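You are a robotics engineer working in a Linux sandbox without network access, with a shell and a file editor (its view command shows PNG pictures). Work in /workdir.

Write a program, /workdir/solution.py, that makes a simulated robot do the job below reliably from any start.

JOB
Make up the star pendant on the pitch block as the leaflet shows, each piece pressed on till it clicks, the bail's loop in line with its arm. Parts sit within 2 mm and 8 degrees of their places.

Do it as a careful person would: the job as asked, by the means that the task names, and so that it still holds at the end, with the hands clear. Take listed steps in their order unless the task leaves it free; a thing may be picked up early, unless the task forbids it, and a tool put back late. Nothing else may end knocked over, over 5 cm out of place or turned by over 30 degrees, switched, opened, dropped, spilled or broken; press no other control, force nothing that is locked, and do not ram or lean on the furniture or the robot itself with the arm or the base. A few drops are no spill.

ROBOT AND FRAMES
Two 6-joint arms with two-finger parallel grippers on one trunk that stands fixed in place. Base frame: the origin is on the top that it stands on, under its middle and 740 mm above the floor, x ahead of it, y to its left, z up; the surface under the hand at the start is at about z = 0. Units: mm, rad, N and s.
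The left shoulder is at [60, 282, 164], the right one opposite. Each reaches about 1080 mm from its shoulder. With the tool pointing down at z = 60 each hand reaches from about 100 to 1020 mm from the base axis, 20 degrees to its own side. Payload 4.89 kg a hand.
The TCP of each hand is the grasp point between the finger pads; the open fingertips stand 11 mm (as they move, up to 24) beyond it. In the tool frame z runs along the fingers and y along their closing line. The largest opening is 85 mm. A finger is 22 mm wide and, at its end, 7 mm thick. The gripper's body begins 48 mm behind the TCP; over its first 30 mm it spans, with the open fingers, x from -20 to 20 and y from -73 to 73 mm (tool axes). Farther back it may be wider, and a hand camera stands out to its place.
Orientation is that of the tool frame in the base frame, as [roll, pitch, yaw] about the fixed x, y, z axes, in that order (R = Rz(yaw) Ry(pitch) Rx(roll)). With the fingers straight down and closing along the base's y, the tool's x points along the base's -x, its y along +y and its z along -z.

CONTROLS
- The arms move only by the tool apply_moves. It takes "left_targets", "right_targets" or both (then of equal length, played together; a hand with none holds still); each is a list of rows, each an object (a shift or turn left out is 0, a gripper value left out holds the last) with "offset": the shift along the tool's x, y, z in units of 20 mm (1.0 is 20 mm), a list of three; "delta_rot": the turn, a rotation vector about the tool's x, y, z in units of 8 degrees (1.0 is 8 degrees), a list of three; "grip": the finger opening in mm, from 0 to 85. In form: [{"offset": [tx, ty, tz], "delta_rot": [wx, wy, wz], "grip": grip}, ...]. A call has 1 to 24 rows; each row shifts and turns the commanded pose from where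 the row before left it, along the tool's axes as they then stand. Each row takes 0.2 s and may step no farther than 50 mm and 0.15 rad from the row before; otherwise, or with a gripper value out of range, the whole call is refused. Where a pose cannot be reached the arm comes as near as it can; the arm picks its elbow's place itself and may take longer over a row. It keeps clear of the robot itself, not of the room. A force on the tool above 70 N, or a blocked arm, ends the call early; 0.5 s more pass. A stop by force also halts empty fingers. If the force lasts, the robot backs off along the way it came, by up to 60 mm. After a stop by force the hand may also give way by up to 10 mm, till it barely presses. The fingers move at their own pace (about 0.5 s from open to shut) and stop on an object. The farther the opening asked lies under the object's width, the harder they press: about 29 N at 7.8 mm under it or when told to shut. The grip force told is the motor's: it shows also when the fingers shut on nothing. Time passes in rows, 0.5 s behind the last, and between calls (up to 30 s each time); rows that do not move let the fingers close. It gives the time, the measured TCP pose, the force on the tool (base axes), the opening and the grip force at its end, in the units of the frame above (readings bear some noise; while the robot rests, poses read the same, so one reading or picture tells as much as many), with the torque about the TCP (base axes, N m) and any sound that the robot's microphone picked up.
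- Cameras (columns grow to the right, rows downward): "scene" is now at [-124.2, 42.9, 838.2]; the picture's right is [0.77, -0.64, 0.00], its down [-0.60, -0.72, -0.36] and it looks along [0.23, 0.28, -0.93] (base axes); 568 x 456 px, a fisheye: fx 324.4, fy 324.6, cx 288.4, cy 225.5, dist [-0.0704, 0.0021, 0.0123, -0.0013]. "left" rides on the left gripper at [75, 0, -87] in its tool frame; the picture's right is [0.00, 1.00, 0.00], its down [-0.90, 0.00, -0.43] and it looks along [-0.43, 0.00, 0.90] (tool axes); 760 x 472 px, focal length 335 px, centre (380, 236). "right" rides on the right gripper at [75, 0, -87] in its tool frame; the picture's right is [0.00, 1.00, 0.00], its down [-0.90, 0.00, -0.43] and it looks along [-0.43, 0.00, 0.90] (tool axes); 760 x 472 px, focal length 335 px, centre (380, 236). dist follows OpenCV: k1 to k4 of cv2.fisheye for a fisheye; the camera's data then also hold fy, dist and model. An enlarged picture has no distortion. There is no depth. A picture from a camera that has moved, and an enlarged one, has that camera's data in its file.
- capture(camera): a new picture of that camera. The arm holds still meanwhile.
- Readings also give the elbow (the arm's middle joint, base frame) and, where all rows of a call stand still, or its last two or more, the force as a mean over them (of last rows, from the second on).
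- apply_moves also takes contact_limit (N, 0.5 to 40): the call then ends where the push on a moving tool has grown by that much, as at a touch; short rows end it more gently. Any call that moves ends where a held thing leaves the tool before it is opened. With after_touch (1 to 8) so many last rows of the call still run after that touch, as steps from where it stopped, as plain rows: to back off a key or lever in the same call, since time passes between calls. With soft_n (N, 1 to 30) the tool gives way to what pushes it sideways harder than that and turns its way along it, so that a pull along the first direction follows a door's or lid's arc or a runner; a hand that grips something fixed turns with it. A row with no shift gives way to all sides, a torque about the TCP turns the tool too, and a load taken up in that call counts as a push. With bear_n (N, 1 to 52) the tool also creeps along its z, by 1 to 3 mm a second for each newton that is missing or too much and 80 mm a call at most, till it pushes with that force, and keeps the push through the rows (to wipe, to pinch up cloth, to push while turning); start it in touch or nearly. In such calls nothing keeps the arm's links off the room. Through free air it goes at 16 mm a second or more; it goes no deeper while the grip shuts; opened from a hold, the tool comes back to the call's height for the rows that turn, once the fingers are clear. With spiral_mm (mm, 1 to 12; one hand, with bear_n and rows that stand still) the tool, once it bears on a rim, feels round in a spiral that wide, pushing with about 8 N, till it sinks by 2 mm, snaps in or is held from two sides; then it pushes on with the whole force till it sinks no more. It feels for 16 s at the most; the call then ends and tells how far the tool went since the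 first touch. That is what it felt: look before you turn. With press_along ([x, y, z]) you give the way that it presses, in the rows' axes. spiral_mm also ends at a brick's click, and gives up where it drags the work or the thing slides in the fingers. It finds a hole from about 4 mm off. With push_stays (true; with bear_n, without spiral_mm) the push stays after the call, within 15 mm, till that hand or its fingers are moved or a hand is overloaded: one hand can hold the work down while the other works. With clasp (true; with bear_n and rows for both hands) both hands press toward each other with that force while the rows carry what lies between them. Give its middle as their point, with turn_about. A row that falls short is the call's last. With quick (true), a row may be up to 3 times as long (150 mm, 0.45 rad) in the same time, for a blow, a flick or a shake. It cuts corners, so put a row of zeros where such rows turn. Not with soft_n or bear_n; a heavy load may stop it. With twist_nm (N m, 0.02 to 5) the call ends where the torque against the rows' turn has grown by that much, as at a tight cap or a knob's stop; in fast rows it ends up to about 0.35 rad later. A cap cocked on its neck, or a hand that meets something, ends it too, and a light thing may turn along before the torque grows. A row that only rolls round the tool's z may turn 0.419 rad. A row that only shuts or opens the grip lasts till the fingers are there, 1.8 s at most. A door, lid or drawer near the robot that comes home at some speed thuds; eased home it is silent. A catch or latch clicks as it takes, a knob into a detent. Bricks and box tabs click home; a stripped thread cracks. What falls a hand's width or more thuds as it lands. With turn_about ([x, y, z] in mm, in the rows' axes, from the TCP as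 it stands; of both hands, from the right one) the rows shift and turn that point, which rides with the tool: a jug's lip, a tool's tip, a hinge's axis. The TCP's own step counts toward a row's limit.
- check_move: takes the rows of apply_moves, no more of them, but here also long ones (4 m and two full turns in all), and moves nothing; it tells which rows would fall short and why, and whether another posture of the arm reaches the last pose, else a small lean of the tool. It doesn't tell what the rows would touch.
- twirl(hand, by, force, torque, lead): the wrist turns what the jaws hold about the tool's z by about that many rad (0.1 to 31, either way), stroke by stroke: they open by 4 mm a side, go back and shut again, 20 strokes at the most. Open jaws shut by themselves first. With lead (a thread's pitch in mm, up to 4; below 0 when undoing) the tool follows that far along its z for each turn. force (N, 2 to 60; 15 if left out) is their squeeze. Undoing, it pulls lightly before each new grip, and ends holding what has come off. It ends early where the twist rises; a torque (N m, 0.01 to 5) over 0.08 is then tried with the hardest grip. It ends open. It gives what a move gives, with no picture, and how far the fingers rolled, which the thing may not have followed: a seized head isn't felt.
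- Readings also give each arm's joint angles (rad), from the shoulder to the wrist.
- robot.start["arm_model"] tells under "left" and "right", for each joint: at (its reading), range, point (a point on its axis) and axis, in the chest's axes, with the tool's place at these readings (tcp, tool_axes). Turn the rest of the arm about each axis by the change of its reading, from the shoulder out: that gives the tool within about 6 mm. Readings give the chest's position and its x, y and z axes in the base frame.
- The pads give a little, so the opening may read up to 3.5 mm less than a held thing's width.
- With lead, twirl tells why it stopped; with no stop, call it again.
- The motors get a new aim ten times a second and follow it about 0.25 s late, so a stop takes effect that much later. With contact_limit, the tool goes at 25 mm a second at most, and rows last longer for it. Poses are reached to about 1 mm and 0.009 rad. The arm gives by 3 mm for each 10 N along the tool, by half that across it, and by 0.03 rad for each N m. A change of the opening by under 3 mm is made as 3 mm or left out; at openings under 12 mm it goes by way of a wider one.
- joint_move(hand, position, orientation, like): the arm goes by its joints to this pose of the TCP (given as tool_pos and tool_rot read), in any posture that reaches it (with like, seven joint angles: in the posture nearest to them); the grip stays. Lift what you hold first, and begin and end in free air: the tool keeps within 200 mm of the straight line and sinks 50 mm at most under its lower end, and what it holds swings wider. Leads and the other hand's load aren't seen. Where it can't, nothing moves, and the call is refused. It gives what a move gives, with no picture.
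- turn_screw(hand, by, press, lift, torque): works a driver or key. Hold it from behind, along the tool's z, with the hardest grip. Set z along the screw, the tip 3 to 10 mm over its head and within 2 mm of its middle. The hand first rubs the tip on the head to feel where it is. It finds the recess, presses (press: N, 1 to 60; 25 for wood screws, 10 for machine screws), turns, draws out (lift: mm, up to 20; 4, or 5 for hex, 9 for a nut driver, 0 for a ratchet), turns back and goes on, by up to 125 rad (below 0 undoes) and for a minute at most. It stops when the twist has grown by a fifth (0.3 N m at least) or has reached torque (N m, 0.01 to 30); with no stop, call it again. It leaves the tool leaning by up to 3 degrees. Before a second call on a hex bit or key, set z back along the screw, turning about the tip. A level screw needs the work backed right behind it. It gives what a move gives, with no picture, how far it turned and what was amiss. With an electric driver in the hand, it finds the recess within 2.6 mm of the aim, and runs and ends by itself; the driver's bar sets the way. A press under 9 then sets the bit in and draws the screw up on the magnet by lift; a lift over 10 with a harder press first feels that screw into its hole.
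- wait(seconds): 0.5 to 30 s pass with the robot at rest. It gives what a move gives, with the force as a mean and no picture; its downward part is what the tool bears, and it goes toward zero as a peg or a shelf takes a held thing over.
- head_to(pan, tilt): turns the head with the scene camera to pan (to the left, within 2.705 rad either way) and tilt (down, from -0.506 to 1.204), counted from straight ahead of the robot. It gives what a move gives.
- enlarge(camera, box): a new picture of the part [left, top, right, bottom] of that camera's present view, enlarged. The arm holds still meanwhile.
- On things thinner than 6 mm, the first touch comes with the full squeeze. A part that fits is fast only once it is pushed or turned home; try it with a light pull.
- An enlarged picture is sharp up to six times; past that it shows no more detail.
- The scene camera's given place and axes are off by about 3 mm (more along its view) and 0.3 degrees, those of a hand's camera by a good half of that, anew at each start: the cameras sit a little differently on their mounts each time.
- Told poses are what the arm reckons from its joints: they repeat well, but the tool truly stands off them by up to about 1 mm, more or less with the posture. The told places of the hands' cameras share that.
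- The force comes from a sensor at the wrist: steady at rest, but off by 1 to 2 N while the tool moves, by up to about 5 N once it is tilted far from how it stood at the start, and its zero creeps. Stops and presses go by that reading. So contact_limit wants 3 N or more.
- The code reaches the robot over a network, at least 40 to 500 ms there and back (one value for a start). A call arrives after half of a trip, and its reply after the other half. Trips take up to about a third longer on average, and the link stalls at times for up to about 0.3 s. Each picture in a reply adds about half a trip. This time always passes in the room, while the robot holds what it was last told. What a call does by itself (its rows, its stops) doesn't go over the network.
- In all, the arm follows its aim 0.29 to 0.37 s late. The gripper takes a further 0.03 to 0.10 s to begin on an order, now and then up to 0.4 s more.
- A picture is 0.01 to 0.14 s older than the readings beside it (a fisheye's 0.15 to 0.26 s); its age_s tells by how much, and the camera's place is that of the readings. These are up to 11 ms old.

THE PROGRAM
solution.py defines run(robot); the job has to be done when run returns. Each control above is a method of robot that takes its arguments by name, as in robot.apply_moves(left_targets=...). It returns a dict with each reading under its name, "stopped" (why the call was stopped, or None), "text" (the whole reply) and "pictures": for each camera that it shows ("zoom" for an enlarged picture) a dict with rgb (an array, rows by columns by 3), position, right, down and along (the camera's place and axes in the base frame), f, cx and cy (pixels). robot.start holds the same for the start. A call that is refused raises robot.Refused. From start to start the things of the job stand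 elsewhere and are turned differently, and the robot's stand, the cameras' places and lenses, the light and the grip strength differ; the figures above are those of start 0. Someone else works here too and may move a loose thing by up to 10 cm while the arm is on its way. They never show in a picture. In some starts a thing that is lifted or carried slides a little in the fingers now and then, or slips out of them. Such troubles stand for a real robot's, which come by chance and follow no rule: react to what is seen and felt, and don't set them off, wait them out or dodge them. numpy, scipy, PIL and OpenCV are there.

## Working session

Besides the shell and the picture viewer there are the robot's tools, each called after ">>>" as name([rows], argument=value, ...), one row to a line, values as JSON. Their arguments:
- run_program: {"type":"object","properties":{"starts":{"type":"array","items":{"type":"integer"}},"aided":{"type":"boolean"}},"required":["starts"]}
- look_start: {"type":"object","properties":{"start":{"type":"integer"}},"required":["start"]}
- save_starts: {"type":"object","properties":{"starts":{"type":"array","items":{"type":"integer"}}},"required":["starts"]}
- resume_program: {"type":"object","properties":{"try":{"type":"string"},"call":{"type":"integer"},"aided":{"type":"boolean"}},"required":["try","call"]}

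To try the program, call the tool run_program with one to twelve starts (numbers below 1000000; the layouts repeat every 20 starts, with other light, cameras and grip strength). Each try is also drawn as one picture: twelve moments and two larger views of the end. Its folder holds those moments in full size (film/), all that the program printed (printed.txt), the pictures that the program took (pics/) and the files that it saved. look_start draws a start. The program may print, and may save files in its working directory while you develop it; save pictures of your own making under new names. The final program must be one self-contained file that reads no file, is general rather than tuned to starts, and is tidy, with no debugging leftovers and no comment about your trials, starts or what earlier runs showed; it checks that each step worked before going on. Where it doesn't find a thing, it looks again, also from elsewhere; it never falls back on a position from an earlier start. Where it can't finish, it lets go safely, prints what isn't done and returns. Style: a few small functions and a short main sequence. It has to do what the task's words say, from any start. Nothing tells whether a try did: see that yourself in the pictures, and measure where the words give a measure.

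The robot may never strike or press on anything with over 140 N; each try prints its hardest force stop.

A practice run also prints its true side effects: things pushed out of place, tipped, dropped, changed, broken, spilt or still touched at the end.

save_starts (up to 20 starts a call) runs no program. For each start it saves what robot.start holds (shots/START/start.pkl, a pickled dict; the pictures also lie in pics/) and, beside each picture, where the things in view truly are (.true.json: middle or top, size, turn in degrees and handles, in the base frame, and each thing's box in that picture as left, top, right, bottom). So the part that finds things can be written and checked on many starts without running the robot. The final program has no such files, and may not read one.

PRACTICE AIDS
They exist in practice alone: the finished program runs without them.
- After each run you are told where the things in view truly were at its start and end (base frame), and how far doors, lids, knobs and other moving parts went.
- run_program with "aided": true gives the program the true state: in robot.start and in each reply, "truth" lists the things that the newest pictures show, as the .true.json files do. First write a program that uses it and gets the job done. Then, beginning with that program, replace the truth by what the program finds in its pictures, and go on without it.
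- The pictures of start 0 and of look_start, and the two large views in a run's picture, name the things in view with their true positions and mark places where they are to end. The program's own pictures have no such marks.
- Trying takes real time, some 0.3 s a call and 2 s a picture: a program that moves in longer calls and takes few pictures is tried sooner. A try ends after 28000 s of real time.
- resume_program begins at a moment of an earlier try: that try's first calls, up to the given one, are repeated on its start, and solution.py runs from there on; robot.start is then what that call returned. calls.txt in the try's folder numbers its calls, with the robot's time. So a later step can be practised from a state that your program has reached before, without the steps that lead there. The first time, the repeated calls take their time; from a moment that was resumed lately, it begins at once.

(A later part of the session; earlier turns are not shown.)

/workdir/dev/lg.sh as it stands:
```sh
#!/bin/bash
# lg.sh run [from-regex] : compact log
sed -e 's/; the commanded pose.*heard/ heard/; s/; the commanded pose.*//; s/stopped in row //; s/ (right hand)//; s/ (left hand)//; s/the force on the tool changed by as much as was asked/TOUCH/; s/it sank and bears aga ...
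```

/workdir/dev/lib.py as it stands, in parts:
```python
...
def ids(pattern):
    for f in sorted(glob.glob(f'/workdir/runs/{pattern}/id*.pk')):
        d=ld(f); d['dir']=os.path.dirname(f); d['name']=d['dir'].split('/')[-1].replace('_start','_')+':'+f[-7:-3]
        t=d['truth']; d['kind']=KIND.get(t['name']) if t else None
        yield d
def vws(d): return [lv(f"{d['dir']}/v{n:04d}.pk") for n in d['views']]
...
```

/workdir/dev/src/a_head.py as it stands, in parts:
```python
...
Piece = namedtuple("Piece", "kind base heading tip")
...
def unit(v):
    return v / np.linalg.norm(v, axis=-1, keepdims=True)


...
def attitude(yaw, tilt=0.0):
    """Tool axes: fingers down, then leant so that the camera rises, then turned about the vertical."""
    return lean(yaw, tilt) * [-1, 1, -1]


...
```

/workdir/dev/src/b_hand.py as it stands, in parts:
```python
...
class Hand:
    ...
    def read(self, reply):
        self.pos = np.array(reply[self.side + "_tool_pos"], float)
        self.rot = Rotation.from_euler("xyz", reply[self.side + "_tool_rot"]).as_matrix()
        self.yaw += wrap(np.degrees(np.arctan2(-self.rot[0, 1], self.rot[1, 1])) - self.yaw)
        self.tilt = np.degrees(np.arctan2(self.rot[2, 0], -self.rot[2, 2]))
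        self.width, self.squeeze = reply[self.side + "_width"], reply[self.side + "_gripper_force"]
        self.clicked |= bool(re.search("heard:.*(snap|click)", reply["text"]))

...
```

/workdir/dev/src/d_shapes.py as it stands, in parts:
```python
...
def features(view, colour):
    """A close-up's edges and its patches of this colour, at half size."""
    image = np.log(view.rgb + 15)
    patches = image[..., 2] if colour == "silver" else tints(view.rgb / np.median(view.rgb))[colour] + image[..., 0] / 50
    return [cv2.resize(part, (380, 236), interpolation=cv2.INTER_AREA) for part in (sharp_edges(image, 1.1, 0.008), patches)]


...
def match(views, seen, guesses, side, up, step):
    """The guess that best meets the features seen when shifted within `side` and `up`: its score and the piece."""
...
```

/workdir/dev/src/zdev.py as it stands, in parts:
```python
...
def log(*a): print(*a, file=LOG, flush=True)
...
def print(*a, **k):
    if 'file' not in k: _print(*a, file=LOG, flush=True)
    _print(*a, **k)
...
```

View /workdir/runs/018_start209/film.png

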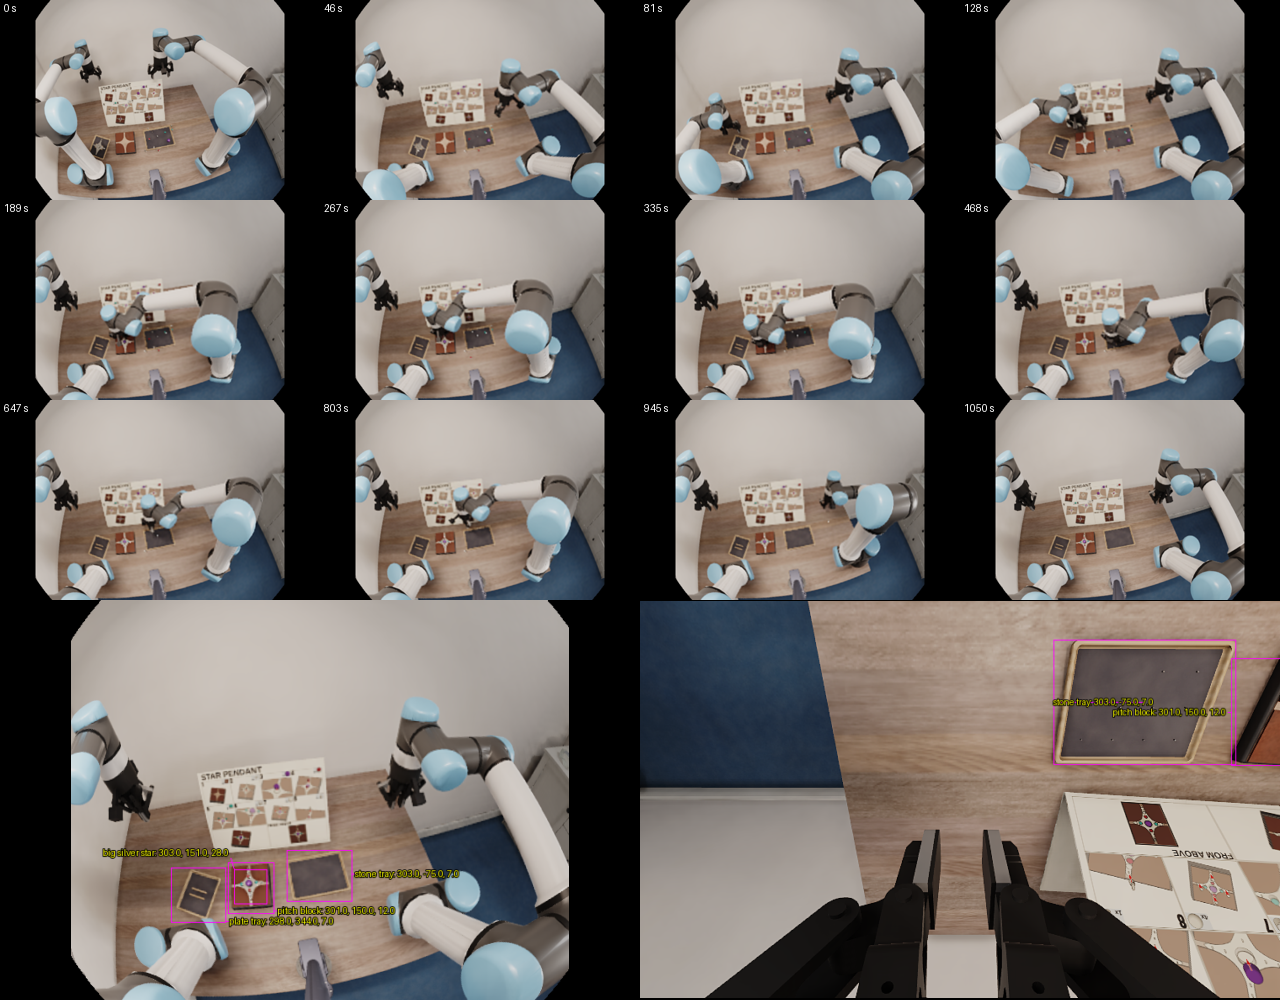

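```bash
cd /workdir/dev; for k in 200 213 218; do ./lg.sh 018_start$k | grep -B6 'met something' | grep -v -e fit_piece -e choose -e ' scan ' | cut -c1-200; echo; done; ./lg.sh 018_start209 | cut -c1-220 | sed -n '/=== .* ball (0, -56)/,$p' | grep -v -e fit_piece -e ' scan ' -e fit_outline -e choose
```

```text
#98 identify garnet [207.42 30.76 0. ] -> (garnet, [207.92 29.81 0. ], 0, 0) TRUTH ('garnet setting', [207.0, 31.0, 6.0], -179.0, 0)
#99 t178 pick (garnet, [207.92 29.81 0. ], 0, 0) ([207.92 29.81 0. ], 52.45, 0, [ 2. 0. 26.5], 12.00)
 #100 r grip 22 pos [208.9, 23.7, 79.5] F [0.0, 0.4, 0.2] w 22.2 
 #103 r {'cl': 3.5} pos [209.1, 31.6, 30.7] F [0.9, 0.6, 0.6] w 22.2 12: TOUCH 
Trying again: the fingers met something above the garnet
--
#144 identify garnet [207.61 30.82 0. ] -> (garnet, [207.81 29.92 0. ], 0, 0) TRUTH ('garnet setting', [207.0, 31.0, 6.0], -179.0, 0)
#145 t250 pick (garnet, [207.81 29.92 0. ], 0, 0) ([207.81 29.92 0. ], 52.49, 0, [ 2. 0. 26.5], 12.00)
 #146 r grip 22 pos [208.8, 24.0, 79.9] F [0.3, 0.5, -0.2] w 21.4 
 #149 r {'cl': 3.5} pos [208.4, 32.0, 29.1] F [0.4, 0.3, 0.9] w 21.4 13: TOUCH 
Trying again: the fingers met something above the garnet

#72 identify amethyst [278.14 -73. 6. ] -> (amethyst, [278.09 -73. 6. ], 0, 0) TRUTH ('amethyst', [278.0, -74.0, 15.0], 26.0, 0)
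#73 t141 pick (amethyst, [278.09 -73. 6. ], 0, 0) ([278.09 -73. 6. ], 37.35, 0, [ 2. 0. 32.02], 20.60)
 #74 r grip 31 pos [279.0, -79.6, 84.8] F [-0.4, 1.1, 0.7] w 30.0 
 #77 r {'cl': 3.5} pos [280.3, -72.0, 43.4] F [-0.3, 0.3, 1.5] w 30.0 11: TOUCH 
Trying again: the fingers met something above the amethyst
--
#144 identify garnet [158.59 13.38 0. ] -> (garnet, [158.64 11.88 0. ], 0, 0) TRUTH ('garnet setting', [159.0, 11.0, 6.0], 47.0, 0)
#145 t275 pick (garnet, [158.64 11.88 0. ], 0, 0) ([158.64 11.88 0. ], 89.83, 0, [ 2. 0. 26.5], 12.00)
 #146 r grip 16 pos [159.2, 7.2, 78.8] F [-0.2, 0.9, 0.2] w 15.6 
 #149 r {'cl': 3.5} pos [158.6, 14.3, 30.8] F [0.6, 0.9, 1.7] w 15.6 11: TOUCH 
Trying again: the fingers met something above the garnet

#151 identify turquoise [ 291.66 -157.48 6. ] -> (turquoise, [ 292.96 -157.38 6. ], 0, 0) TRUTH ('turquoise setting', [293.0, -156.0, 12.0], -59.0, 0)
#152 t278 pick (turquoise, [ 292.96 -157.38 6. ], 0, 0) ([ 292.96 -157.38 6. ], 90.10, 0, [ 4. 0. 26.5], 12.00)
 #153 r grip 16 pos [293.9, -151.0, 84.6] F [0.0, 0.0, -1.0] w 15.7 
 #157 r {'cl': 3.5} pos [292.8, -153.3, 37.1] F [-0.5, 0.3, 0.7] w 15.7 11: TOUCH 
Trying again: the fingers met something above the turquoise

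=== #382 t783 ball (0, -56)
 #383 r grip 30 pos [306.7, 196.2, 78.4] F [-0.6, -0.7, -0.4] w 30.4 
#395 identify silver [387.67 -15.88 0. ] -> (ball, [388.22 -16.23 0. ], 0, 0) TRUTH ('drilled silver ball', [387.0, -17.0, 4.0], -117.0, 0)
#396 t805 pick (ball, [388.22 -16.23 0. ], 0, 0) ([388.22 -16.23 0. ], -0.13, 0, [ 6. 0. 26.09], 9.85)
 #397 r grip 20 pos [386.3, -8.8, 79.5] F [-0.2, -1.3, 0.4] w 20.5 
 #400 r {'cl': 3.5} pos [394.4, -16.4, 26.1] F [-0.7, -0.7, 0.2] w 20.5 
 #401 r grip 0 pos [394.4, -16.4, 26.0] F [-0.3, -0.9, 0.1] w 9.6 
#402 t821 press_on right ball (0, -56) [ 6.18 0. 26. ]
 hover -> ([249.8 154.28 24.2 ], 176.74)
 #406 r {'cl': 3.5} pos [243.0, 154.6, 59.1] F [-0.1, -0.6, 0.6] w 9.2 
 #407 r {'cl': 3.5} pos [243.1, 154.5, 53.9] F [-0.4, -0.5, 0.9] w 9.2 11: TOUCH 
 #408 r {'bear_n': 22, 'spiral_mm': 4} pos [240.5, 154.2, 49.1] F [0.8, -0.4, 1.4] w 9.2 4: SANK heard: snap
 #409 r grip 15 pos [240.5, 154.2, 49.1] F [0.6, -0.6, -0.4] w 15.2 
=== #410 t843 bail (0, 55.5)
 #411 r grip 30 pos [240.1, 154.0, 79.2] F [0.0, -1.1, -0.5] w 30.4 
 #419 check: right hand would fall short: row 2, 3 (row 2: the arm would meet the other arm; short by 11.0 mm and 0.017 rad; another posture of the arm reaches the
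 #420 check: right hand would fall short: row 3 (row 3: the arm would meet the other arm; short by 69.0 mm and 0.07 rad; another posture of the arm reaches the las
 #421 check: right hand would fall short: row 2, 3 (row 2: the arm would meet the other arm; short by 40.0 mm and 0.052 rad; another posture of the arm reaches the
 #422 check: right hand would fall short: row 3 (row 3: the arm would meet the other arm; short by 46.0 mm and 0.087 rad; another posture of the arm reaches the la
 #423 check: right hand would fall short: row 2, 3 (row 2: the arm would meet the other arm; short by 67.0 mm and 0.14 rad; another posture of the arm reaches the 
#432 identify silver [278.2 333.17 0. ] -> None TRUTH None
 #436 check: right hand would fall short: row 1 (row 1: the arm would meet the other arm; short by 14.0 mm and 0.0 rad; no clear posture reaches the last pose from
 #437 check: right hand would fall short: row 1 (row 1: the arm would meet the other arm; short by 50.0 mm and 0.157 rad; no clear posture reaches the last pose fr
 #438 check: right hand would fall short: row 1 (row 1: the arm would meet the other arm; short by 24.0 mm and 0.07 rad; no clear posture reaches the last pose fro
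 #439 check: right hand would fall short: row 1 (row 1: the arm would meet the other arm; short by 58.0 mm and 0.384 rad; no clear posture reaches the last pose fr
 #440 check: right hand would fall short: row 1 (row 1: the arm would meet the other arm; short by 30.0 mm and 0.209 rad; no clear posture reaches the last pose fr
 #441 check: right hand would fall short: row 1, 2 (row 1: the arm would meet the other arm; short by 22.0 mm and 0.209 rad; no clear posture reaches the last pose
 #442 check: right hand would fall short: row 2 (row 2: the arm would meet the other arm; short by 33.0 mm and 0.332 rad; no clear posture reaches the last pose fr
 #443 check: right hand would fall short: row 1, 2 (row 1: the arm would meet the other arm; short by 24.0 mm and 0.314 rad; no clear posture reaches the last pose
 #444 check: right hand would fall short: row 2 (row 2: the arm would meet the other arm; short by 33.0 mm and 0.471 rad; no clear posture reaches the last pose fr
 #445 check: right hand would fall short: row 1, 2 (row 1: the arm would meet the other arm; short by 26.0 mm and 0.419 rad; no clear posture reaches the last pose
 #446 check: right hand would fall short: row 2 (row 2: the arm would meet the other arm; short by 30.0 mm and 0.541 rad; no clear posture reaches the last pose fr
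 #447 check: right hand would fall short: row 1, 2, 3 (row 1: the arm would meet the other arm; short by 14.0 mm and 0.262 rad; no clear posture reaches the last p
 #448 check: right hand would fall short: row 2, 3 (row 2: the arm would meet the other arm; short by 5.0 mm and 0.105 rad; no clear posture reaches the last pose 
 #449 check: right hand would fall short: row 1, 2, 3 (row 1: the arm would meet the other arm; short by 15.0 mm and 0.349 rad; no clear posture reaches the last p
 #450 check: right hand would fall short: row 3 (row 3: the arm would meet the other arm; short by 5.0 mm and 0.122 rad; no clear posture reaches the last pose fro
 #451 check: right hand would fall short: row 1, 2, 3 (row 1: the arm would meet the other arm; short by 16.0 mm and 0.419 rad; no clear posture reaches the last p
 #452 check: right hand would fall short: row 4 (row 4: the arm would meet the other arm; short by 7.0 mm and 0.227 rad; no clear posture reaches the last pose fro
 #453 check: right hand would fall short: row 1, 2, 3, 4 (row 1: the arm would meet the other arm; short by 10.0 mm and 0.279 rad; no clear posture reaches the las
 #454 check: right hand would fall short: row 4 (row 4: the arm would meet the other arm; short by 8.0 mm and 0.262 rad; no clear posture reaches the last pose fro
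 #455 check: right hand would fall short: row 1, 2, 3, 4 (row 1: the arm would meet the other arm; short by 10.0 mm and 0.349 rad; no clear posture reaches the las
 #456 check: right hand would fall short: row 4 (row 4: the arm would meet the other arm; short by 6.0 mm and 0.227 rad; no clear posture reaches the last pose fro
#456 identify silver [204.64 329.14 0. ] -> None TRUTH None
#465 identify silver [225.3 27.35 0. ] -> (bail, [221.08 20.25 5.44], 57.00, 101) TRUTH ('bail', [226.0, 28.0, 3.0], 102.0, 101)
#466 t894 pick (bail, [221.08 20.25 5.44], 57.00, 101) ([226.75 26.26 4.67], 127.56, 0, [ 3. 0. 20.78], 18.87)
 #467 r grip 29 pos [226.0, 34.0, 79.4] F [-0.3, -0.7, 0.3] w 30.4 
 #471 r {'cl': 3.5} pos [225.0, 28.3, 25.5] F [-0.1, -0.8, 0.6] w 30.4 
 #472 r grip 0 pos [225.0, 28.3, 25.4] F [0.0, -0.7, 0.7] w 19.5 
#473 t916 carry_aside (bail, [221.08 20.25 5.44], 57.00, 101) ([226.75 26.26 4.67], 127.56, 0, [ 2.66 -0. 20.73], 18.87)
#473 t916 set_down right [ 2.66 -0. 20.73] 4.60 -79.44 0
 #478 r {'cl': 3.5} pos [380.6, -311.9, 24.9] F [-0.4, -0.9, 1.1] w 19.5 16: TOUCH 
 #479 r grip 32 pos [380.6, -311.9, 24.8] F [-0.4, -1.0, 0.4] w 31.4 
 #482 r grip 30 pos [380.4, -313.4, 100.8] F [-0.5, -1.4, -0.5] w 31.4 
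#493 identify silver [ 383.47 -308.75 0. ] -> (bail, [ 389.78 -307.44 5.44], 208.50, 101) TRUTH ('bail', [379.0, -313.0, 3.0], -106.0, 101)
#494 t952 pick (bail, [ 389.78 -307.44 5.44], 208.50, 101) ([ 386.76 -309.08 4.77], 28.50, -11, [ 8.5 0. 21.48], 8.20)
 #495 r grip 18 pos [385.1, -316.2, 79.5] F [-0.4, -1.1, -0.6] w 18.2 
 #498 r {'cl': 3.5} pos [390.9, -306.5, 26.7] F [0.1, -0.9, 0.5] w 18.2 
 #499 r grip 0 pos [390.9, -306.5, 26.6] F [0.1, -0.8, 0.1] w 7.6 
#500 t970 hand_over ([ 386.76 -309.08 4.77], 28.50, -11, [ 8.94 -0. 20.5 ], 8.20)
 #503 l grip 16 pos [330.2, 329.9, 420.0] F [0.2, -0.1, -0.4] w 16.5 
 #506 l {'cl': 3.5} pos [251.8, -168.9, 173.6] F [0.3, 0.0, -0.5] w 16.5 
 #507 l grip 0 pos [252.0, -169.1, 173.7] F [1.4, -1.6, -0.2] w 4.0 
 #508 r grip 20 pos [259.4, -187.1, 133.5] F [-4.3, -0.5, 0.4] w 19.5 
#511 t1000 press_on left bail (0, 55.50) [ 2. 0. 34.88]
 hover -> ([360.75 148.01 24.2 ], -2.70)
 #514 l {'cl': 3.5} pos [363.7, 148.4, 67.7] F [-0.4, 0.1, -0.4] w 4.0 
 #515 l {'cl': 3.5} pos [362.7, 147.7, 59.8] F [2.8, -0.3, 1.6] w 4.0 
 #516 l {'bear_n': 22, 'spiral_mm': 4} pos [360.1, 145.8, 56.4] F [1.0, -1.5, 7.1] w 4.0 
 #517 l grip 12 pos [360.2, 145.7, 56.8] F [0.5, -0.2, -0.5] w 11.9 
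#518 t1031 press_top left bail (0, 55.50)
 #519 l grip 0 pos [358.6, 146.5, 82.6] F [0.2, -0.3, -1.0] w 0.0 
 hover -> ([358.62 146.19 24.2 ], -3.18)
 #523 l {'cl': 3.5} pos [364.5, 142.2, 67.8] F [0.0, 0.1, 1.1] w 0.0 13: TOUCH 
 #524 l {'bear_n': 36} pos [365.6, 138.6, 60.3] F [-4.3, -7.9, 35.6] w 0.0 heard: snap
The pendant is made up.
calls 528 sim 1050s real 1598s
```

```bash
cd /workdir/dev; cat > pl.py <<'E'
from lib import *
def arr(s): return np.array([float(x) for x in re.findall(r'-?\d+\.?\d*',s)])
for D in sys.argv[1:]:
  for D in sorted(glob.glob('/workdir/runs/'+D)):
    L=open(D+'/log.txt').read().split('\n'); print(D.split('/')[-1],[l for l in L if l.startswith('MOUNT')])
    for i,l in enumerate(L):
        m=re.search(r'press_on (\w+) (\w+) (\(.*\)) (\[.*\])',l)
        if not m: continue
        at=arr(m[4]); seat=None; seq=[]
        for k in L[i+1:i+14]:
            h=re.search(r'hover -> \((\[.*\]), (.*)\)',k)
            if h and seat is None: seat,yaw=arr(h[1]),float(h[2])
            p=re.search(r"\{(.*)\}.*pos (\[.*?\]) F (\[.*?\]) w (\S+)(.*)",k)
            if p and seat is not None:
                seq.append((arr(p[2]),p[5]))
                if 'spiral' in p[1]: break
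        if len(seq)<3: continue
        tgt=seat-attitude(yaw)@at; e0,e1=seq[-2][0]-tgt,seq[-1][0]-tgt
        print('  %-9s %-9s yaw %4.0f'%(m[2],m[3],yaw),'land',e0.round(1),'end',e1.round(1),'tool',(attitude(yaw).T@e1)[:2].round(1),re.sub(r'it sank.*sides','',seq[-1][1])[:60])
E
python pl.py '018_start2[01][039]' 018_start218 018_start211 | cut -c1-200
```

```text
018_start200 ['MOUNT right [ 1.38  0.93 -0.61  0.03  0.05 -0.06] [314.21 140.03  23.7  -86.83]', 'MOUNT left [-1.49 -0.28  3.55  0.53  0.04 -0.08] [313.64 141.44  23.7  -86.74]']
  amethyst  (0, 0)    yaw   -0 land [-0.2  0.1  4.3] end [ 0.4  1.5 -0.8] tool [-0.4  1.5]  4:  heard: snap
  garnet    (0, 25)   yaw    3 land [-0.1  0.4  2.1] end [-0.   1.3 -2.8] tool [-0.   1.3]  4:  heard: snap
  garnet    (0, -25)  yaw  183 land [-0.1  0.8  2.8] end [-2.  -0.4 -2.9] tool [-2.   0.3]  4:  heard: snap
  turquoise (25, 0)   yaw  -87 land [-0.1  0.9  3. ] end [-0.6  1.8 -3. ] tool [ 1.9 -0.5]  4:  heard: snap
  turquoise (-25, 0)  yaw   93 land [-0.1  0.7  2.8] end [-0.5  1.6 -2.6] tool [-1.6  0.4]  4:  heard: snap
  moonstone (0, -41)  yaw  184 land [ 0.2 -0.4  3.6] end [-1.8  1.4 -2.7] tool [-1.7 -1.5]  4:  heard: snap
  ball      (0, 41)   yaw    3 land [0.3 0.3 3.2] end [-1.4  0.3 -1. ] tool [1.4 0.3]  4:  heard: snap
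  ball      (41, 0)   yaw  -87 land [0.4 0.2 3.4] end [-0.8 -0.2 -1.2] tool [-0.2 -0.8]  4:  
  ball      (-41, 0)  yaw   93 land [ 0.3 -0.3  3.8] end [-1.1 -2.6 -1.8] tool [2.5 1.3]  4:  
  ball      (-41, 0)  yaw   93 land [-0.2  0.6  5.8] end [-2.9  4.8 -2.9] tool [-4.9  2.7]  4:  
  ball      (-41, 0)  yaw   95 land [-0.1  0.3  8.1] end [-2.3  3.8 -2.8] tool [-4.  2.]  4:  
  ball      (-41, 0)  yaw   94 land [ 0.3 -0.2  6.5] end [-3.9  4.2 -2.7] tool [-4.5  3.6]  4:  
018_start203 ['MOUNT right [ 0.37  0.94  1.14  0.53 -0.1   0.04] [300.84  37.01  23.7  -95.58]', 'MOUNT left [ 0.65 -1.12  1.69 -0.05  0.06 -0.12] [300.38  37.45  23.7  -95.34]']
  amethyst  (0, 0)    yaw   -0 land [-0.3  0.2  4.9] end [-0.4  1.2  0. ] tool [0.4 1.2]  4:  heard: snap
  garnet    (0, 25)   yaw   -5 land [ 0.2 -0.2  2.9] end [-0.7  1.3 -0.5] tool [0.8 1.2]  4:  heard: snap
  garnet    (0, -25)  yaw  175 land [-0.4  0.   3.5] end [-1.   1.  -0.9] tool [-1.1 -0.9]  4:  heard: snap
  turquoise (25, 0)   yaw  -95 land [ 0.1 -0.5  3. ] end [-0.7 -1.  -0.9] tool [-1.  -0.6]  4:  heard: snap
  turquoise (-25, 0)  yaw   84 land [0.8 0.4 4. ] end [-1.1  2.1 -1.2] tool [-2.   1.3]  4:  heard: snap
  moonstone (0, -41)  yaw  174 land [0.1 0.6 3.3] end [-1.1  1.  -0.4] tool [-1.2 -0.9]  4:  heard: snap
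  ball      (0, 41)   yaw   -6 land [0.6 0.6 0.8] end [ 0.5  0.3 -0.2] tool [-0.5  0.4]  4:  heard: snap
  ball      (41, 0)   yaw  -96 land [-0.3  0.6  0.9] end [-2.8 -1.2 -1. ] tool [-1.4 -2.6]  4:  heard: snap
  ball      (-41, 0)  yaw   84 land [-0.1  0.1  3.8] end [-0.7  1.6 -1.1] tool [-1.5  0.8]  4:  heard: snap
  ball      (0, -56)  yaw  174 land [-0.5  0.3  2.8] end [-1.9  0.8 -1.6] tool [-1.9 -0.6]  4:  heard: snap
  bail      (0, 55.50) yaw   -6 land [ 0.1 -0.1  3. ] end [-2.   1.8 -0.2] tool [2.2 1.6]  4:  
018_start209 ['MOUNT right [-1.21 -0.84  0.66  0.31  0.13 -0.  ] [305.84 151.25  23.7  -92.68]', 'MOUNT left [-1.29 -1.28  1.43  0.18  0.23  0.16] [305.21 150.96  23.7  -92.86]']
  amethyst  (0, 0)    yaw    0 land [-0.1  0.1  0.5] end [-0.7  0.9 -0.6] tool [0.7 0.9]  4:  heard: snap
  garnet    (0, 25)   yaw   -3 land [0.5 0.2 2.9] end [-0.5  0.4 -1.3] tool [0.5 0.4]  4:  heard: snap
  garnet    (0, -25)  yaw  177 land [-0.4  1.   3.4] end [-2.5 -0.1 -1.2] tool [-2.5  0.2]  4:  heard: snap
  turquoise (25, 0)   yaw  -92 land [-0.5 -0.1  3.2] end [-1.9 -0.6 -1.1] tool [-0.6 -1.9]  4:  heard: snap
  turquoise (-25, 0)  yaw   88 land [ 0.8 -0.2  3.7] end [-1.5  1.4 -0.9] tool [-1.3  1.6]  4:  heard: snap
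  moonstone (0, -41)  yaw  177 land [-0.4  0.1  3.7] end [-3.   0.8 -0.8] tool [-3.1 -0.6]  4:  heard: snap
  ball      (0, 41)   yaw   -2 land [0.5 0.3 3.9] end [-1.7 -0.  -0.4] tool [ 1.7 -0.1]  4:  heard: snap
  ball      (41, 0)   yaw  -92 land [-0.8  0.1  2.6] end [-1.2 -0.6 -1.4] tool [-0.6 -1.2]  4:  heard: snap
  ball      (-41, 0)  yaw   87 land [ 0.7 -0.1  3.4] end [-1.4  0.1 -1.4] tool [-0.1  1.4]  4:  heard: snap
  ball      (0, -56)  yaw  177 land [-0.5 -0.1  3.7] end [-3.1 -0.4 -1.1] tool [-3.1  0.6]  4:  heard: snap
  bail      (0, 55.50) yaw   -3 land [-0.  -0.2  0.7] end [-2.6 -2.1 -2.7] tool [ 2.5 -2.2]   
018_start213 ['MOUNT right [ 1.07  1.25  2.28  0.27  0.03 -0.1 ] [269.07 124.62  23.7  -98.89]', 'MOUNT left [-0.82 -1.54  2.86  0.29 -0.12  0.  ] [269.21 123.59  23.7  -98.69]']
  amethyst  (0, 0)    yaw   -0 land [0.1 0.1 5.5] end [ 1.4 -0.8 -1.9] tool [-1.4 -0.8]  4:  heard: snap
  garnet    (0, 25)   yaw   -9 land [-0.1 -0.4  2.6] end [ 2.1 -1.8 -1.6] tool [-2.4 -1.5]  4:  heard: snap
  garnet    (0, -25)  yaw  171 land [-0.4  0.1  2.9] end [ 0.1 -0.3 -2.5] tool [0.1 0.3]  4:  
  turquoise (25, 0)   yaw  -99 land [ 0.9 -0.   3.5] end [ 0.1 -1.6 -1.7] tool [-1.6  0.4]  4:  
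  turquoise (25, 0)   yaw  -99 land [-0.2 -0.2  2.6] end [ 0.3 -2.  -2.8] tool [-1.9  0.6]  4:  
  turquoise (-25, 0)  yaw   81 land [ 0.2 -0.1  3.7] end [ 0.2 -1.1 -0.8] tool [ 1.  -0.4]  4:  
  moonstone (0, -41)  yaw  170 land [-0.5  0.5  3.1] end [-0.5 -1.6 -1.1] tool [-0.2  1.7]  4:  
018_start219 ['MOUNT right [-0.38  1.67  1.92  0.1   0.06 -0.02] [280.57  95.07  23.7  -89.73]', 'MOUNT left [ 1.65  0.47  5.08  0.27  0.3  -0.1 ] [279.49  94.51  23.7  -89.57]']
  amethyst  (0, 0)    yaw   -0 land [ 0.3 -0.1  0.5] end [ 0.6 -1.3 -0.5] tool [-0.6 -1.3]  4:  heard: snap
  garnet    (0, 25)   yaw    1 land [ 0.6 -0.5  2.4] end [-0.6 -1.5 -1.7] tool [ 0.6 -1.5]  4:  heard: snap
  garnet    (0, -25)  yaw  180 land [-0.1 -0.1  0.2] end [-0.5 -1.2 -1.1] tool [-0.5  1.2]  4:  heard: snap
  turquoise (25, 0)   yaw  -90 land [-0.1 -0.3  3. ] end [-1.3 -2.3 -1.8] tool [-2.3 -1.3]  4:  heard: snap
  turquoise (-25, 0)  yaw   90 land [0.3 0.5 2.7] end [-1.6  1.8 -3.1] tool [-1.8  1.6]  4:  heard: snap
  moonstone (0, -41)  yaw  180 land [-0.2 -0.8  3.7] end [-2.9 -1.  -2.3] tool [-2.9  1. ]  4:  heard: snap
  ball      (0, 41)   yaw    0 land [ 0.  -0.1  3.5] end [-2.7 -0.5 -1.2] tool [ 2.7 -0.5]  4:  heard: snap
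  ball      (41, 0)   yaw  -90 land [0.1 0.6 3.1] end [-1.  -1.3 -0.7] tool [-1.3 -1. ]  4:  heard: snap
  ball      (-41, 0)  yaw   90 land [-0.  -0.3  2.4] end [-0.7  0.  -1.4] tool [0.  0.7]  4:  heard: snap
  ball      (0, -56)  yaw  181 land [-0.1  0.4  2.3] end [-0.8 -0.2 -2.1] tool [-0.8  0.2]  4:  heard: snap
  bail      (0, 55.50) yaw   -0 land [ 0.2 -0.   0.4] end [ 0.  -2.7 -1.7] tool [-0.  -2.7]  4:  heard: snap
018_start218 ['MOUNT right [ 0.97  2.45  0.6   0.42 -0.16 -0.09] [307.14 151.4   23.7  -89.07]', 'MOUNT left [ 0.71 -0.32  1.37  0.06 -0.03  0.03] [307.35 152.76  23.7  -89.14]']
  amethyst  (0, 0)    yaw    0 land [0.1 0.1 2.9] end [-1.1  0.7 -1.9] tool [1.1 0.7]  4:  heard: snap
  garnet    (0, 25)   yaw    1 land [0.1 0.3 2.9] end [ 0.2  1.7 -0.5] tool [-0.2  1.7]  4:  heard: snap
  garnet    (0, -25)  yaw  181 land [0.5 0.5 1.9] end [-0.8  2.  -0.8] tool [-0.8 -2. ]  4:  heard: snap
  turquoise (25, 0)   yaw  -89 land [ 0.4 -0.   2.9] end [ 0.1  0.9 -0.8] tool [0.9 0.1]  4:  heard: snap
  turquoise (-25, 0)  yaw   91 land [-0.1  0.3  0.6] end [ 0.7 -0.7 -0.9] tool [ 0.7 -0.7]  4:  heard: snap
  moonstone (0, -41)  yaw  181 land [ 0.3 -0.2  2.8] end [ 0.2  1.2 -1. ] tool [ 0.3 -1.1]  4:  heard: snap
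  ball      (0, 41)   yaw    1 land [ 0.3 -0.1  1.5] end [-2.3  0.9 -1.3] tool [2.3 0.9]  4:  
  ball      (41, 0)   yaw  -89 land [0.4 0.  3.8] end [-0.2  1.7 -0.6] tool [ 1.7 -0.2]  4:  heard: snap
  ball      (-41, 0)  yaw   91 land [0.3 0.  0.6] end [-0.5  0.8 -0.5] tool [-0.8  0.5]  4:  heard: snap
  ball      (0, -56)  yaw  181 land [0.  0.5 1.8] end [-0.7  2.1 -1.7] tool [-0.6 -2.1]  4:  heard: snap
  bail      (0, 55.50) yaw    1 land [ 0.1 -0.4  2.4] end [0.1 1.  0. ] tool [-0.1  1. ]  4:  heard: snap
018_start211 ['MOUNT right [-0.56  0.09  0.29  0.07  0.14 -0.02] [320.49 150.04  23.7  -88.38]', 'MOUNT left [ 1.05 -0.45  4.34  0.22  0.16  0.05] [319.23 148.82  23.7  -88.43]']
  amethyst  (0, 0)    yaw    0 land [ 0.3 -0.   5.9] end [-3.2 -0.2 -0.7] tool [ 3.2 -0.2]  4:  
  garnet    (0, 25)   yaw    2 land [ 0.1 -0.1  3.5] end [-2.8 -0.1 -1.6] tool [ 2.8 -0.1]  4:  heard: snap
  garnet    (0, -25)  yaw  182 land [0.1 0.6 3.8] end [ 2.1  1.6 -1.4] tool [ 2.2 -1.5]  4:  
```

```bash
cd /workdir/dev; F="grep -v -e fit_piece -e fit_outline -e choose -e check: -e grip"; ./lg.sh 018_start200 | sed -n '/=== .* ball (41, 0)/,$p' | $F | sed 's/ sil0.0[0-9]@[-0-9,]*//g' | cut -c1-190 | head -52
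```

```text
=== #444 t765 ball (41, 0)
#447 scan [303.41 -77.43 6. ] sil0.14@385,-115 sil0.14@386,-73 sil0.33@295,-63 sil0.27@317,77 sil0.23@317,91 sil0.26@315,104
#457 identify silver [ 385.4 -115.12 0. ] -> (ball, [ 384.4 -115.22 0. ], 0, 0) TRUTH ('drilled silver ball', [384.0, -114.0, 4.0], 116.0, 0)
#458 t788 pick (ball, [ 384.4 -115.22 0. ], 0, 0) ([ 384.4 -115.22 0. ], 0.01, 0, [ 8. 0. 26.09], 9.85)
 #462 r {'cl': 3.5} pos [392.3, -115.3, 25.2] F [0.3, 0.4, 1.3] w 20.3 
#464 t805 press_on right ball (41, 0) [ 7.9 0. 25.1]
 hover -> ([315.83 97.91 24.2 ], -86.68)
 #467 r {'cl': 3.5} pos [316.6, 90.4, 58.5] F [0.4, -0.5, 0.4] w 9.4 
 #468 r {'cl': 3.5} pos [316.7, 90.2, 52.7] F [0.4, 0.1, 1.0] w 9.4 13: TOUCH 
 #469 r {'bear_n': 22, 'spiral_mm': 4} pos [315.5, 89.8, 48.1] F [0.6, 0.3, 1.6] w 9.4 4: SANK 
#471 t826 press_top right ball (41, 0)
 hover -> ([315.65 97.65 24.2 ], -86.67)
 #476 r {'cl': 3.5} pos [312.6, 92.1, 57.0] F [0.8, 0.3, 3.2] w 0.0 
 #477 r {'bear_n': 36} pos [313.2, 92.7, 54.8] F [-3.5, -7.0, 36.0] w 0.0 heard: snap
=== #478 t838 ball (-41, 0)
#481 scan [304.28 -78.24 6. ] sil0.10@218,-123 sil0.15@386,-73 sil0.36@294,-64 sil0.38@316,77 sil0.36@315,88
#491 identify silver [385.9 -73.42 0. ] -> (ball, [385.25 -73.12 0. ], 0, 0) TRUTH ('drilled silver ball', [385.0, -72.0, 4.0], -29.0, 0)
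#492 t861 pick (ball, [385.25 -73.12 0. ], 0, 0) ([385.25 -73.12 0. ], 0.10, 0, [ 8. 0. 26.09], 9.85)
 #496 r {'cl': 3.5} pos [392.6, -73.6, 25.5] F [0.8, 0.6, 0.3] w 19.9 
#498 t879 press_on right ball (-41, 0) [ 7.35 0. 25.5 ]
 hover -> ([310.92 179.52 24.2 ], 93.16)
 #501 r {'cl': 3.5} pos [311.1, 186.6, 58.9] F [1.0, 0.0, 0.9] w 9.8 
 #502 r {'cl': 3.5} pos [310.8, 186.6, 53.5] F [1.0, 0.4, 0.4] w 9.8 13: TOUCH 
 #503 r {'bear_n': 22, 'spiral_mm': 4} pos [309.4, 184.3, 47.9] F [0.0, 0.6, 1.4] w 9.4 4: SANK 
#505 t898 press_top right ball (-41, 0)
 hover -> ([310.94 179.66 24.2 ], 93.23)
 #510 r {'cl': 3.5} pos [314.4, 186.2, 56.6] F [0.7, 0.5, 1.6] w 0.0 14: TOUCH 
 #511 r {'bear_n': 36} pos [322.0, 189.1, 51.1] F [16.9, 4.5, 27.8] w 0.0 
Trying again: the ball did not click
#512 t912 free_hands
Trying again: the right hand did not get where it was sent
#517 t920 free_hands
#521 scan [304.18 -78.47 6. ] sil0.35@295,-63 sil0.46@316,78
#523 scan [ 363.66 -298.4 6. ] tur0.40@491,-503 tur0.33@426,-502 tur0.49@469,-500 tur0.34@415,-497 tur0.43@389,-497 tur0.43@445,-495 tur0.37@330,-493 tur0.34@423,-490 tur0.74@255,-485 tur0.7
#525 scan [303.66 141.6 6. ] sil0.34@316,83 sil0.28@262,135 sil0.48@362,142 sil0.38@309,181
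#527 scan [ 173.66 -108.4 6. ] sil0.12@300,-180 sil0.10@218,-123 sil0.26@293,-66 sil0.27@298,-47
#536 identify silver [298.32 -46.74 6. ] -> None TRUTH None
#545 identify silver [ 299.7 -180.31 0. ] -> None TRUTH None
#554 identify silver [ 218.08 -122.88 0. ] -> (ball, [ 218.33 -122.38 0. ], 0, 0) TRUTH ('drilled silver ball', [218.0, -121.0, 4.0], -137.0, 0)
#555 t972 pick (ball, [ 218.33 -122.38 0. ], 0, 0) ([ 218.33 -122.38 0. ], 187.55, 0, [ 6. 0. 26.09], 9.85)
 #560 r {'cl': 3.5} pos [211.9, -122.9, 27.1] F [0.3, -0.4, 0.1] w 19.9 
 #562 r pos [212.4, -122.8, 60.6] F [0.0, 0.3, -0.4] w 0.0 4: the held thing left the tool 
Trying again: the fingers did not get the ball
#562 t996 free_hands
#568 scan [303.66 -78.4 6. ] sil0.35@295,-64 sil0.42@315,77 sil0.40@315,87
#570 scan [ 363.4 -298.51 6. ] tur0.34@442,-504 tur0.36@488,-504 tur0.28@424,-501 tur0.38@479,-501 tur0.36@383,-498 tur0.43@468,-497 tur0.28@343,-495 tur0.37@398,-495 tur0.42@327,-492 tur0.2
#572 scan [303.4 141.49 6. ] sil0.40@316,84 sil0.40@315,90 sil0.13@262,136 sil0.46@363,141 sil0.36@309,180
#574 scan [ 173.4 -108.51 6. ] sil0.11@299,-182 sil0.12@219,-124 sil0.20@293,-69 sil0.26@298,-49
#583 identify silver [ 218.8 -124.01 0. ] -> (ball, [ 218.95 -123.51 0. ], 0, 0) TRUTH ('drilled silver ball', [218.0, -122.0, 4.0], -137.0, 0)
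#584 t1028 pick (ball, [ 218.95 -123.51 0. ], 0, 0) ([ 218.95 -123.51 0. ], 187.64, 0, [ 6. 0. 26.09], 9.85)
 #588 r {'cl': 3.5} pos [213.3, -124.6, 26.7] F [0.6, -0.1, 0.2] w 19.9 
#590 t1046 press_on right ball (-41, 0) [ 5.66 -0. 26.74]
```

```bash
cd /workdir/dev; F="grep -v -e fit_piece -e fit_outline -e choose -e check: -e grip"; ./lg.sh 018_start211 | sed -n '/=== .* amethyst/,$p' | $F | sed 's/ sil0...@[-0-9,]*//g' | cut -c1-190 | head -48
```

```text
=== #60 t131 amethyst (0, 0)
#63 scan [304.83 -74.35 6. ] gar0.45@220,-11 gar0.44@259,32 tur0.76@307,-114 tur0.73@209,-69 ame0.70@365,-136
#72 identify amethyst [ 365.02 -136.49 6. ] -> (amethyst, [ 363.42 -137.19 6. ], 0, 0) TRUTH ('amethyst', [361.0, -138.0, 15.0], 159.0, 0)
#73 t146 pick (amethyst, [ 363.42 -137.19 6. ], 0, 0) ([ 363.42 -137.19 6. ], 180.08, 0, [ 4. 0. 32.02], 20.60)
 #78 r {'cl': 3.5} pos [360.2, -137.3, 37.7] F [0.4, 0.2, 0.5] w 30.4 
#80 t169 press_on right amethyst (0, 0) [ 3.16 -0. 31.71]
 hover -> ([320.07 149.91 24.2 ], 0.38)
 #84 r {'cl': 3.5} pos [324.1, 149.9, 65.1] F [0.0, 0.5, -0.3] w 20.4 
 #85 r {'cl': 3.5} pos [323.5, 149.9, 61.8] F [0.3, 0.3, 0.4] w 20.4 8: TOUCH 
 #86 r {'bear_n': 22, 'spiral_mm': 4} pos [320.0, 149.7, 55.2] F [0.7, -0.1, 3.6] w 20.9 4: SANK 
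#88 t196 press_top right amethyst (0, 0)
 hover -> ([320.01 149.74 24.2 ], -0.06)
 #93 r {'cl': 3.5} pos [320.5, 146.9, 65.9] F [0.2, 0.4, 1.0] w 0.0 12: TOUCH 
 #94 r {'bear_n': 36} pos [320.4, 147.1, 64.5] F [-3.0, -7.7, 37.4] w 0.0 heard: snap
=== #95 t209 garnet (0, 25)
#98 scan [304.95 -73.9 6. ] gar0.46@220,-12 gar0.44@259,32 tur0.75@307,-114 tur0.73@209,-69
#107 identify garnet [219.97 -11.54 0. ] -> (garnet, [219.87 -12.04 0. ], 0, 0) TRUTH ('garnet setting', [218.0, -13.0, 6.0], 119.0, 0)
#108 t224 pick (garnet, [219.87 -12.04 0. ], 0, 0) ([219.87 -12.04 0. ], 180.19, 0, [ 4. 0. 26.5], 12.00)
 #113 r {'cl': 3.5} pos [216.6, -11.4, 25.9] F [0.7, -0.6, 0.0] w 22.0 
#115 t245 press_on right garnet (0, 25) [ 3.31 0. 25.79]
 hover -> ([345.43 150.54 24.2 ], 1.61)
 #119 r {'cl': 3.5} pos [348.7, 150.3, 59.6] F [0.7, -0.3, 1.1] w 12.0 
 #120 r {'cl': 3.5} pos [348.8, 150.5, 53.5] F [0.9, -0.3, 0.6] w 12.0 12: TOUCH 
 #121 r {'bear_n': 22, 'spiral_mm': 4} pos [345.9, 150.5, 48.4] F [-0.2, -0.1, 1.9] w 12.0 4: SANK heard: snap
=== #123 t266 garnet (0, -25)
#126 scan [304.99 -74.12 6. ] gar0.42@258,32 tur0.76@307,-115 tur0.72@209,-69
#135 identify garnet [258.46 31.8 0. ] -> (garnet, [258.91 30.75 0. ], 0, 0) TRUTH ('garnet setting', [257.0, 30.0, 6.0], 70.0, 0)
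#136 t281 pick (garnet, [258.91 30.75 0. ], 0, 0) ([258.91 30.75 0. ], 90.12, 0, [ 4. 0. 26.5], 12.00)
 #141 r {'cl': 3.5} pos [258.9, 35.7, 25.8] F [0.6, 0.7, 1.1] w 21.6 
#143 t300 press_on right garnet (0, -25) [ 4.95 -0. 25.7 ]
 hover -> ([295.8 149.34 24.2 ], 181.69)
 #146 r {'cl': 3.5} pos [291.1, 149.4, 58.4] F [0.8, -0.1, 0.7] w 11.6 
 #147 r {'cl': 3.5} pos [291.0, 149.8, 53.7] F [0.9, 0.5, 0.5] w 11.6 11: TOUCH 
 #148 r {'bear_n': 22, 'spiral_mm': 4} pos [293.0, 150.8, 48.5] F [0.6, 0.9, 2.1] w 11.6 4: SANK 
#150 t318 press_top right garnet (0, -25)
 hover -> ([295.56 149.27 24.2 ], 181.66)
 #155 r {'cl': 3.5} pos [289.2, 153.0, 61.1] F [0.2, 0.3, 1.0] w 0.0 14: TOUCH 
 #156 r {'bear_n': 36} pos [289.8, 156.9, 59.9] F [-5.6, 2.2, 37.7] w 0.0 
Trying again: the garnet did not click
#157 t331 free_hands
#163 scan [295.8 149.34 0. ] gar0.27@306,152
#172 identify garnet [305.95 152.25 23.7 ] -> None TRUTH ('garnet setting', [302.0, 150.0, 32.0], 150.0, 50)
#174 scan [304.95 -74.28 6. ] tur0.76@307,-114 tur0.73@209,-69
#176 scan [ 365.16 -294.32 6. ] tur0.41@449,-502 tur0.52@491,-502 tur0.47@384,-496 tur0.41@424,-494 tur0.40@414,-493 tur0.34@356,-492 tur0.35@364,-492 tur0.35@345,-491 tur0.42@402,-489 tur0.
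#178 scan [305.16 145.68 6. ] gar0.19@306,152
#180 scan [ 175.16 -104.32 6. ] tur0.42@304,-114 tur0.74@209,-69
#182 scan [ 435.16 -134.32 6. ]
#184 scan [305.16 -74.32 6. ] tur0.76@307,-114 tur0.73@209,-69
```

```bash
cd /workdir/dev; rm -f ../runs/018_start2{07,13}/v{1[5-9],[2-9]?}??.pk; cat > r8.py <<'E'
from lib import *
from multiprocessing import Pool
cv2.setNumThreads(1)
def work(d):
    V=vws(d); p=Piece(*d['piece']); out=[]
    for v in V:
        s,q=match([v],[features(v,d['colour'])],[p],3,0,.05)
        yaw=np.degrees(np.arctan2(-v.axes[0,0],v.axes[1,0])); e=q.base-[*d['truth']['centre'][:2],p.base[2]]
        out.append((np.degrees(np.arccos(unit(v.origin-p.base)[2])),yaw,*e[:2],*(attitude(yaw).T@e)[:2],s))
    return d['name'],p,out
if __name__=='__main__':
  for k in sys.argv[1:]:
    D=[d for d in ids(f'018_start{k}') if d['piece'] and d['truth'] and d['piece'][3]==0 and d['kind']==d['piece'][0]!='bail' and int(d['name'][-4:])<600][:7]
    with Pool(2) as P: O=P.map(work,D)
    print(k)
    for n,p,o in O: print('  ',p.base.round(),' | '.join('a%2.0f y%4.0f b %4.1f %4.1f t %4.1f %4.1f'%x[:6] for x in o))
E
python r8.py 211 209 200 219 213
```

```text
211
   [ 363. -137.    6.] a 1 y  -6 b  2.4  0.6 t -2.4  0.8 | a25 y  -6 b  1.8  0.9 t -1.7  1.1 | a27 y-111 b  1.7  0.4 t  1.0  1.5
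   [220. -12.   0.] a 1 y   6 b  1.9  1.0 t -2.0  0.8 | a26 y   6 b  1.7  1.0 t -1.8  0.8 | a27 y -99 b  2.0  0.9 t  1.2  1.8
   [259.  31.   0.] a 0 y   6 b  2.0  0.7 t -2.0  0.5 | a26 y   6 b  1.6  1.0 t -1.7  0.8 | a27 y -99 b  1.9  1.1 t  1.3  1.7
209
   [ 268. -132.    6.] a 0 y   2 b  1.2  0.4 t -1.2  0.4 | a26 y   2 b  1.2  0.5 t -1.2  0.4 | a27 y-102 b  1.2  0.2 t  0.5  1.1
   [215. -56.   0.] a 0 y   2 b  1.1  0.3 t -1.1  0.2 | a26 y   3 b  1.1  0.4 t -1.1  0.3 | a27 y-102 b  1.0  0.3 t  0.5  0.9
   [304. -12.   6.] a 0 y  -2 b  1.2  0.3 t -1.2  0.4 | a26 y  -2 b  1.0  0.7 t -1.0  0.7 | a27 y 103 b  0.7  0.4 t -0.2 -0.8
   [177.   2.   0.] a 0 y  -3 b  1.0 -0.1 t -1.0 -0.0 | a26 y  -3 b  1.0 -0.1 t -1.0 -0.0 | a26 y 102 b  0.7  0.1 t  0.1 -0.7
   [ 343. -176.    0.] a 0 y   5 b  1.4 -0.1 t -1.4 -0.2 | a27 y  50 b  1.5  0.2 t -1.1 -1.0 | a27 y 155 b  1.1  0.2 t  1.0 -0.6
   [ 332. -124.    6.] a 0 y  -2 b  1.7  0.3 t -1.6  0.3 | a26 y  -2 b  1.5  0.4 t -1.5  0.4 | a27 y-107 b  1.5  0.5 t  0.9  1.3
   [ 425. -351.    0.] a 0 y   5 b  1.8 -0.0 t -1.8 -0.2 | a27 y   5 b  1.5  0.0 t -1.5 -0.1 | a26 y 110 b  2.1  0.2 t  0.6 -2.1
200
   [ 267. -127.    6.] a 1 y   3 b  0.3 -1.3 t -0.3 -1.3 | a26 y   3 b  0.5 -1.3 t -0.4 -1.3 | a26 y-102 b  0.2 -1.4 t -1.3  0.4
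   [208.  30.   0.] a 0 y  -4 b  0.9 -1.2 t -1.0 -1.2 | a26 y  -4 b  1.0 -1.0 t -1.1 -1.0 | a26 y 101 b  1.0 -1.2 t  1.3 -0.7
   [303. -13.   6.] a 1 y  -2 b  0.5 -1.2 t -0.5 -1.2 | a26 y  -2 b  0.4 -1.3 t -0.4 -1.3 | a26 y-107 b  0.3 -1.4 t -1.2  0.7
   [208.  30.   0.] a 1 y  -4 b  0.8 -1.0 t -0.8 -0.9 | a26 y  -4 b  0.9 -1.1 t -1.0 -1.0 | a26 y 100 b  0.8 -1.2 t  1.4 -0.6
   [208.  30.   0.] a 0 y  -4 b  0.9 -1.1 t -1.0 -1.0 | a26 y  -4 b  0.7 -1.1 t -0.8 -1.0 | a26 y 100 b  1.1 -1.1 t  1.2 -0.9
   [350. -82.   6.] a 0 y   2 b  0.6 -1.6 t -0.6 -1.7 | a26 y   2 b  0.5 -1.7 t -0.5 -1.8 | a26 y-103 b  0.3 -1.7 t -1.6  0.7
   [ 303. -140.    6.] a 0 y  -2 b  0.5 -1.8 t -0.6 -1.7 | a26 y  -2 b  0.6 -1.7 t -0.6 -1.6 | a26 y 103 b  0.3 -1.6 t  1.6  0.0
219
   [ 224. -135.    6.] a 1 y   6 b  1.4  3.1 t -1.7  2.9 | a26 y   6 b  1.1  0.5 t -1.2  0.4 | a26 y -98 b  0.9  0.4 t  0.5  0.8
   [232. -20.   0.] a 1 y   4 b  1.1  0.5 t -1.1  0.4 | a25 y   4 b  0.9  0.4 t -0.9  0.4 | a26 y-101 b  0.9  0.5 t  0.6  0.8
   [172. -48.   0.] a 1 y  -7 b  1.2  0.3 t -1.1  0.4 | a25 y  -7 b  1.0  0.3 t -1.0  0.4 | a25 y  98 b  1.2  0.4 t -0.2 -1.2
   [ 227. -181.    6.] a 1 y  -2 b  1.2  0.5 t -1.2  0.5 | a25 y  -2 b  1.1  0.3 t -1.1  0.3 | a26 y-107 b  0.9  0.8 t  1.0  0.6
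   [ 195. -175.    6.] a 1 y   3 b  1.1  0.5 t -1.1  0.4 | a25 y  18 b  1.0  0.4 t -1.1  0.1 | a26 y -87 b  0.9  0.4 t  0.4  0.9
   [ 384. -311.    0.] a 1 y  -4 b  1.5  0.3 t -1.5  0.4 | a26 y  -5 b  1.4  0.1 t -1.4  0.2 | a26 y 101 b  1.6  0.2 t  0.1 -1.6
   [ 311. -131.    6.] a 1 y  59 b  1.2  0.5 t -1.1 -0.8 | a25 y  59 b  1.1 -0.0 t -0.6 -1.0 | a25 y -46 b  1.3  0.3 t -0.7  1.1
213
   [278. -73.   6.] a 1 y  -6 b  0.1  1.0 t -0.0  1.0 | a26 y  -6 b -0.2  1.0 t  0.3  1.0 | a26 y  99 b -0.0  1.0 t -1.0 -0.1
   [266. -45.   6.] a 1 y  -2 b -0.4  1.7 t  0.4  1.7 | a26 y  -2 b -0.5  1.3 t  0.5  1.3 | a26 y-107 b -0.8  1.6 t  1.3 -1.2
   [253. -11.   6.] a 1 y   2 b  0.1  1.1 t -0.2  1.1 | a26 y   3 b -0.1  1.0 t  0.1  1.1 | a26 y-102 b -0.1  1.3 t  1.2 -0.4
   [159.  12.   0.] a 1 y   0 b  0.3  1.1 t -0.3  1.1 | a26 y  -0 b -0.3  0.8 t  0.3  0.8 | a25 y 105 b -0.3  1.2 t -1.3 -0.0
   [159.  12.   0.] a 1 y   0 b  0.3  1.4 t -0.3  1.4 | a26 y  -0 b -0.2  1.0 t  0.2  1.0 | a25 y 105 b  0.1  1.2 t -1.1 -0.4
   [ 270. -120.    6.] a 1 y   4 b  0.1  1.2 t -0.2  1.2 | a26 y   4 b -0.2  1.1 t  0.1  1.1 | a26 y-101 b  0.0  1.4 t  1.4 -0.3
   [265. 100.  24.] a 1 y  -5 b  0.5  1.3 t -0.4  1.3 | a26 y -95 b  0.3  0.8 t  0.8  0.3 | a26 y  24 b  0.8  1.5 t -1.4  1.0
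```

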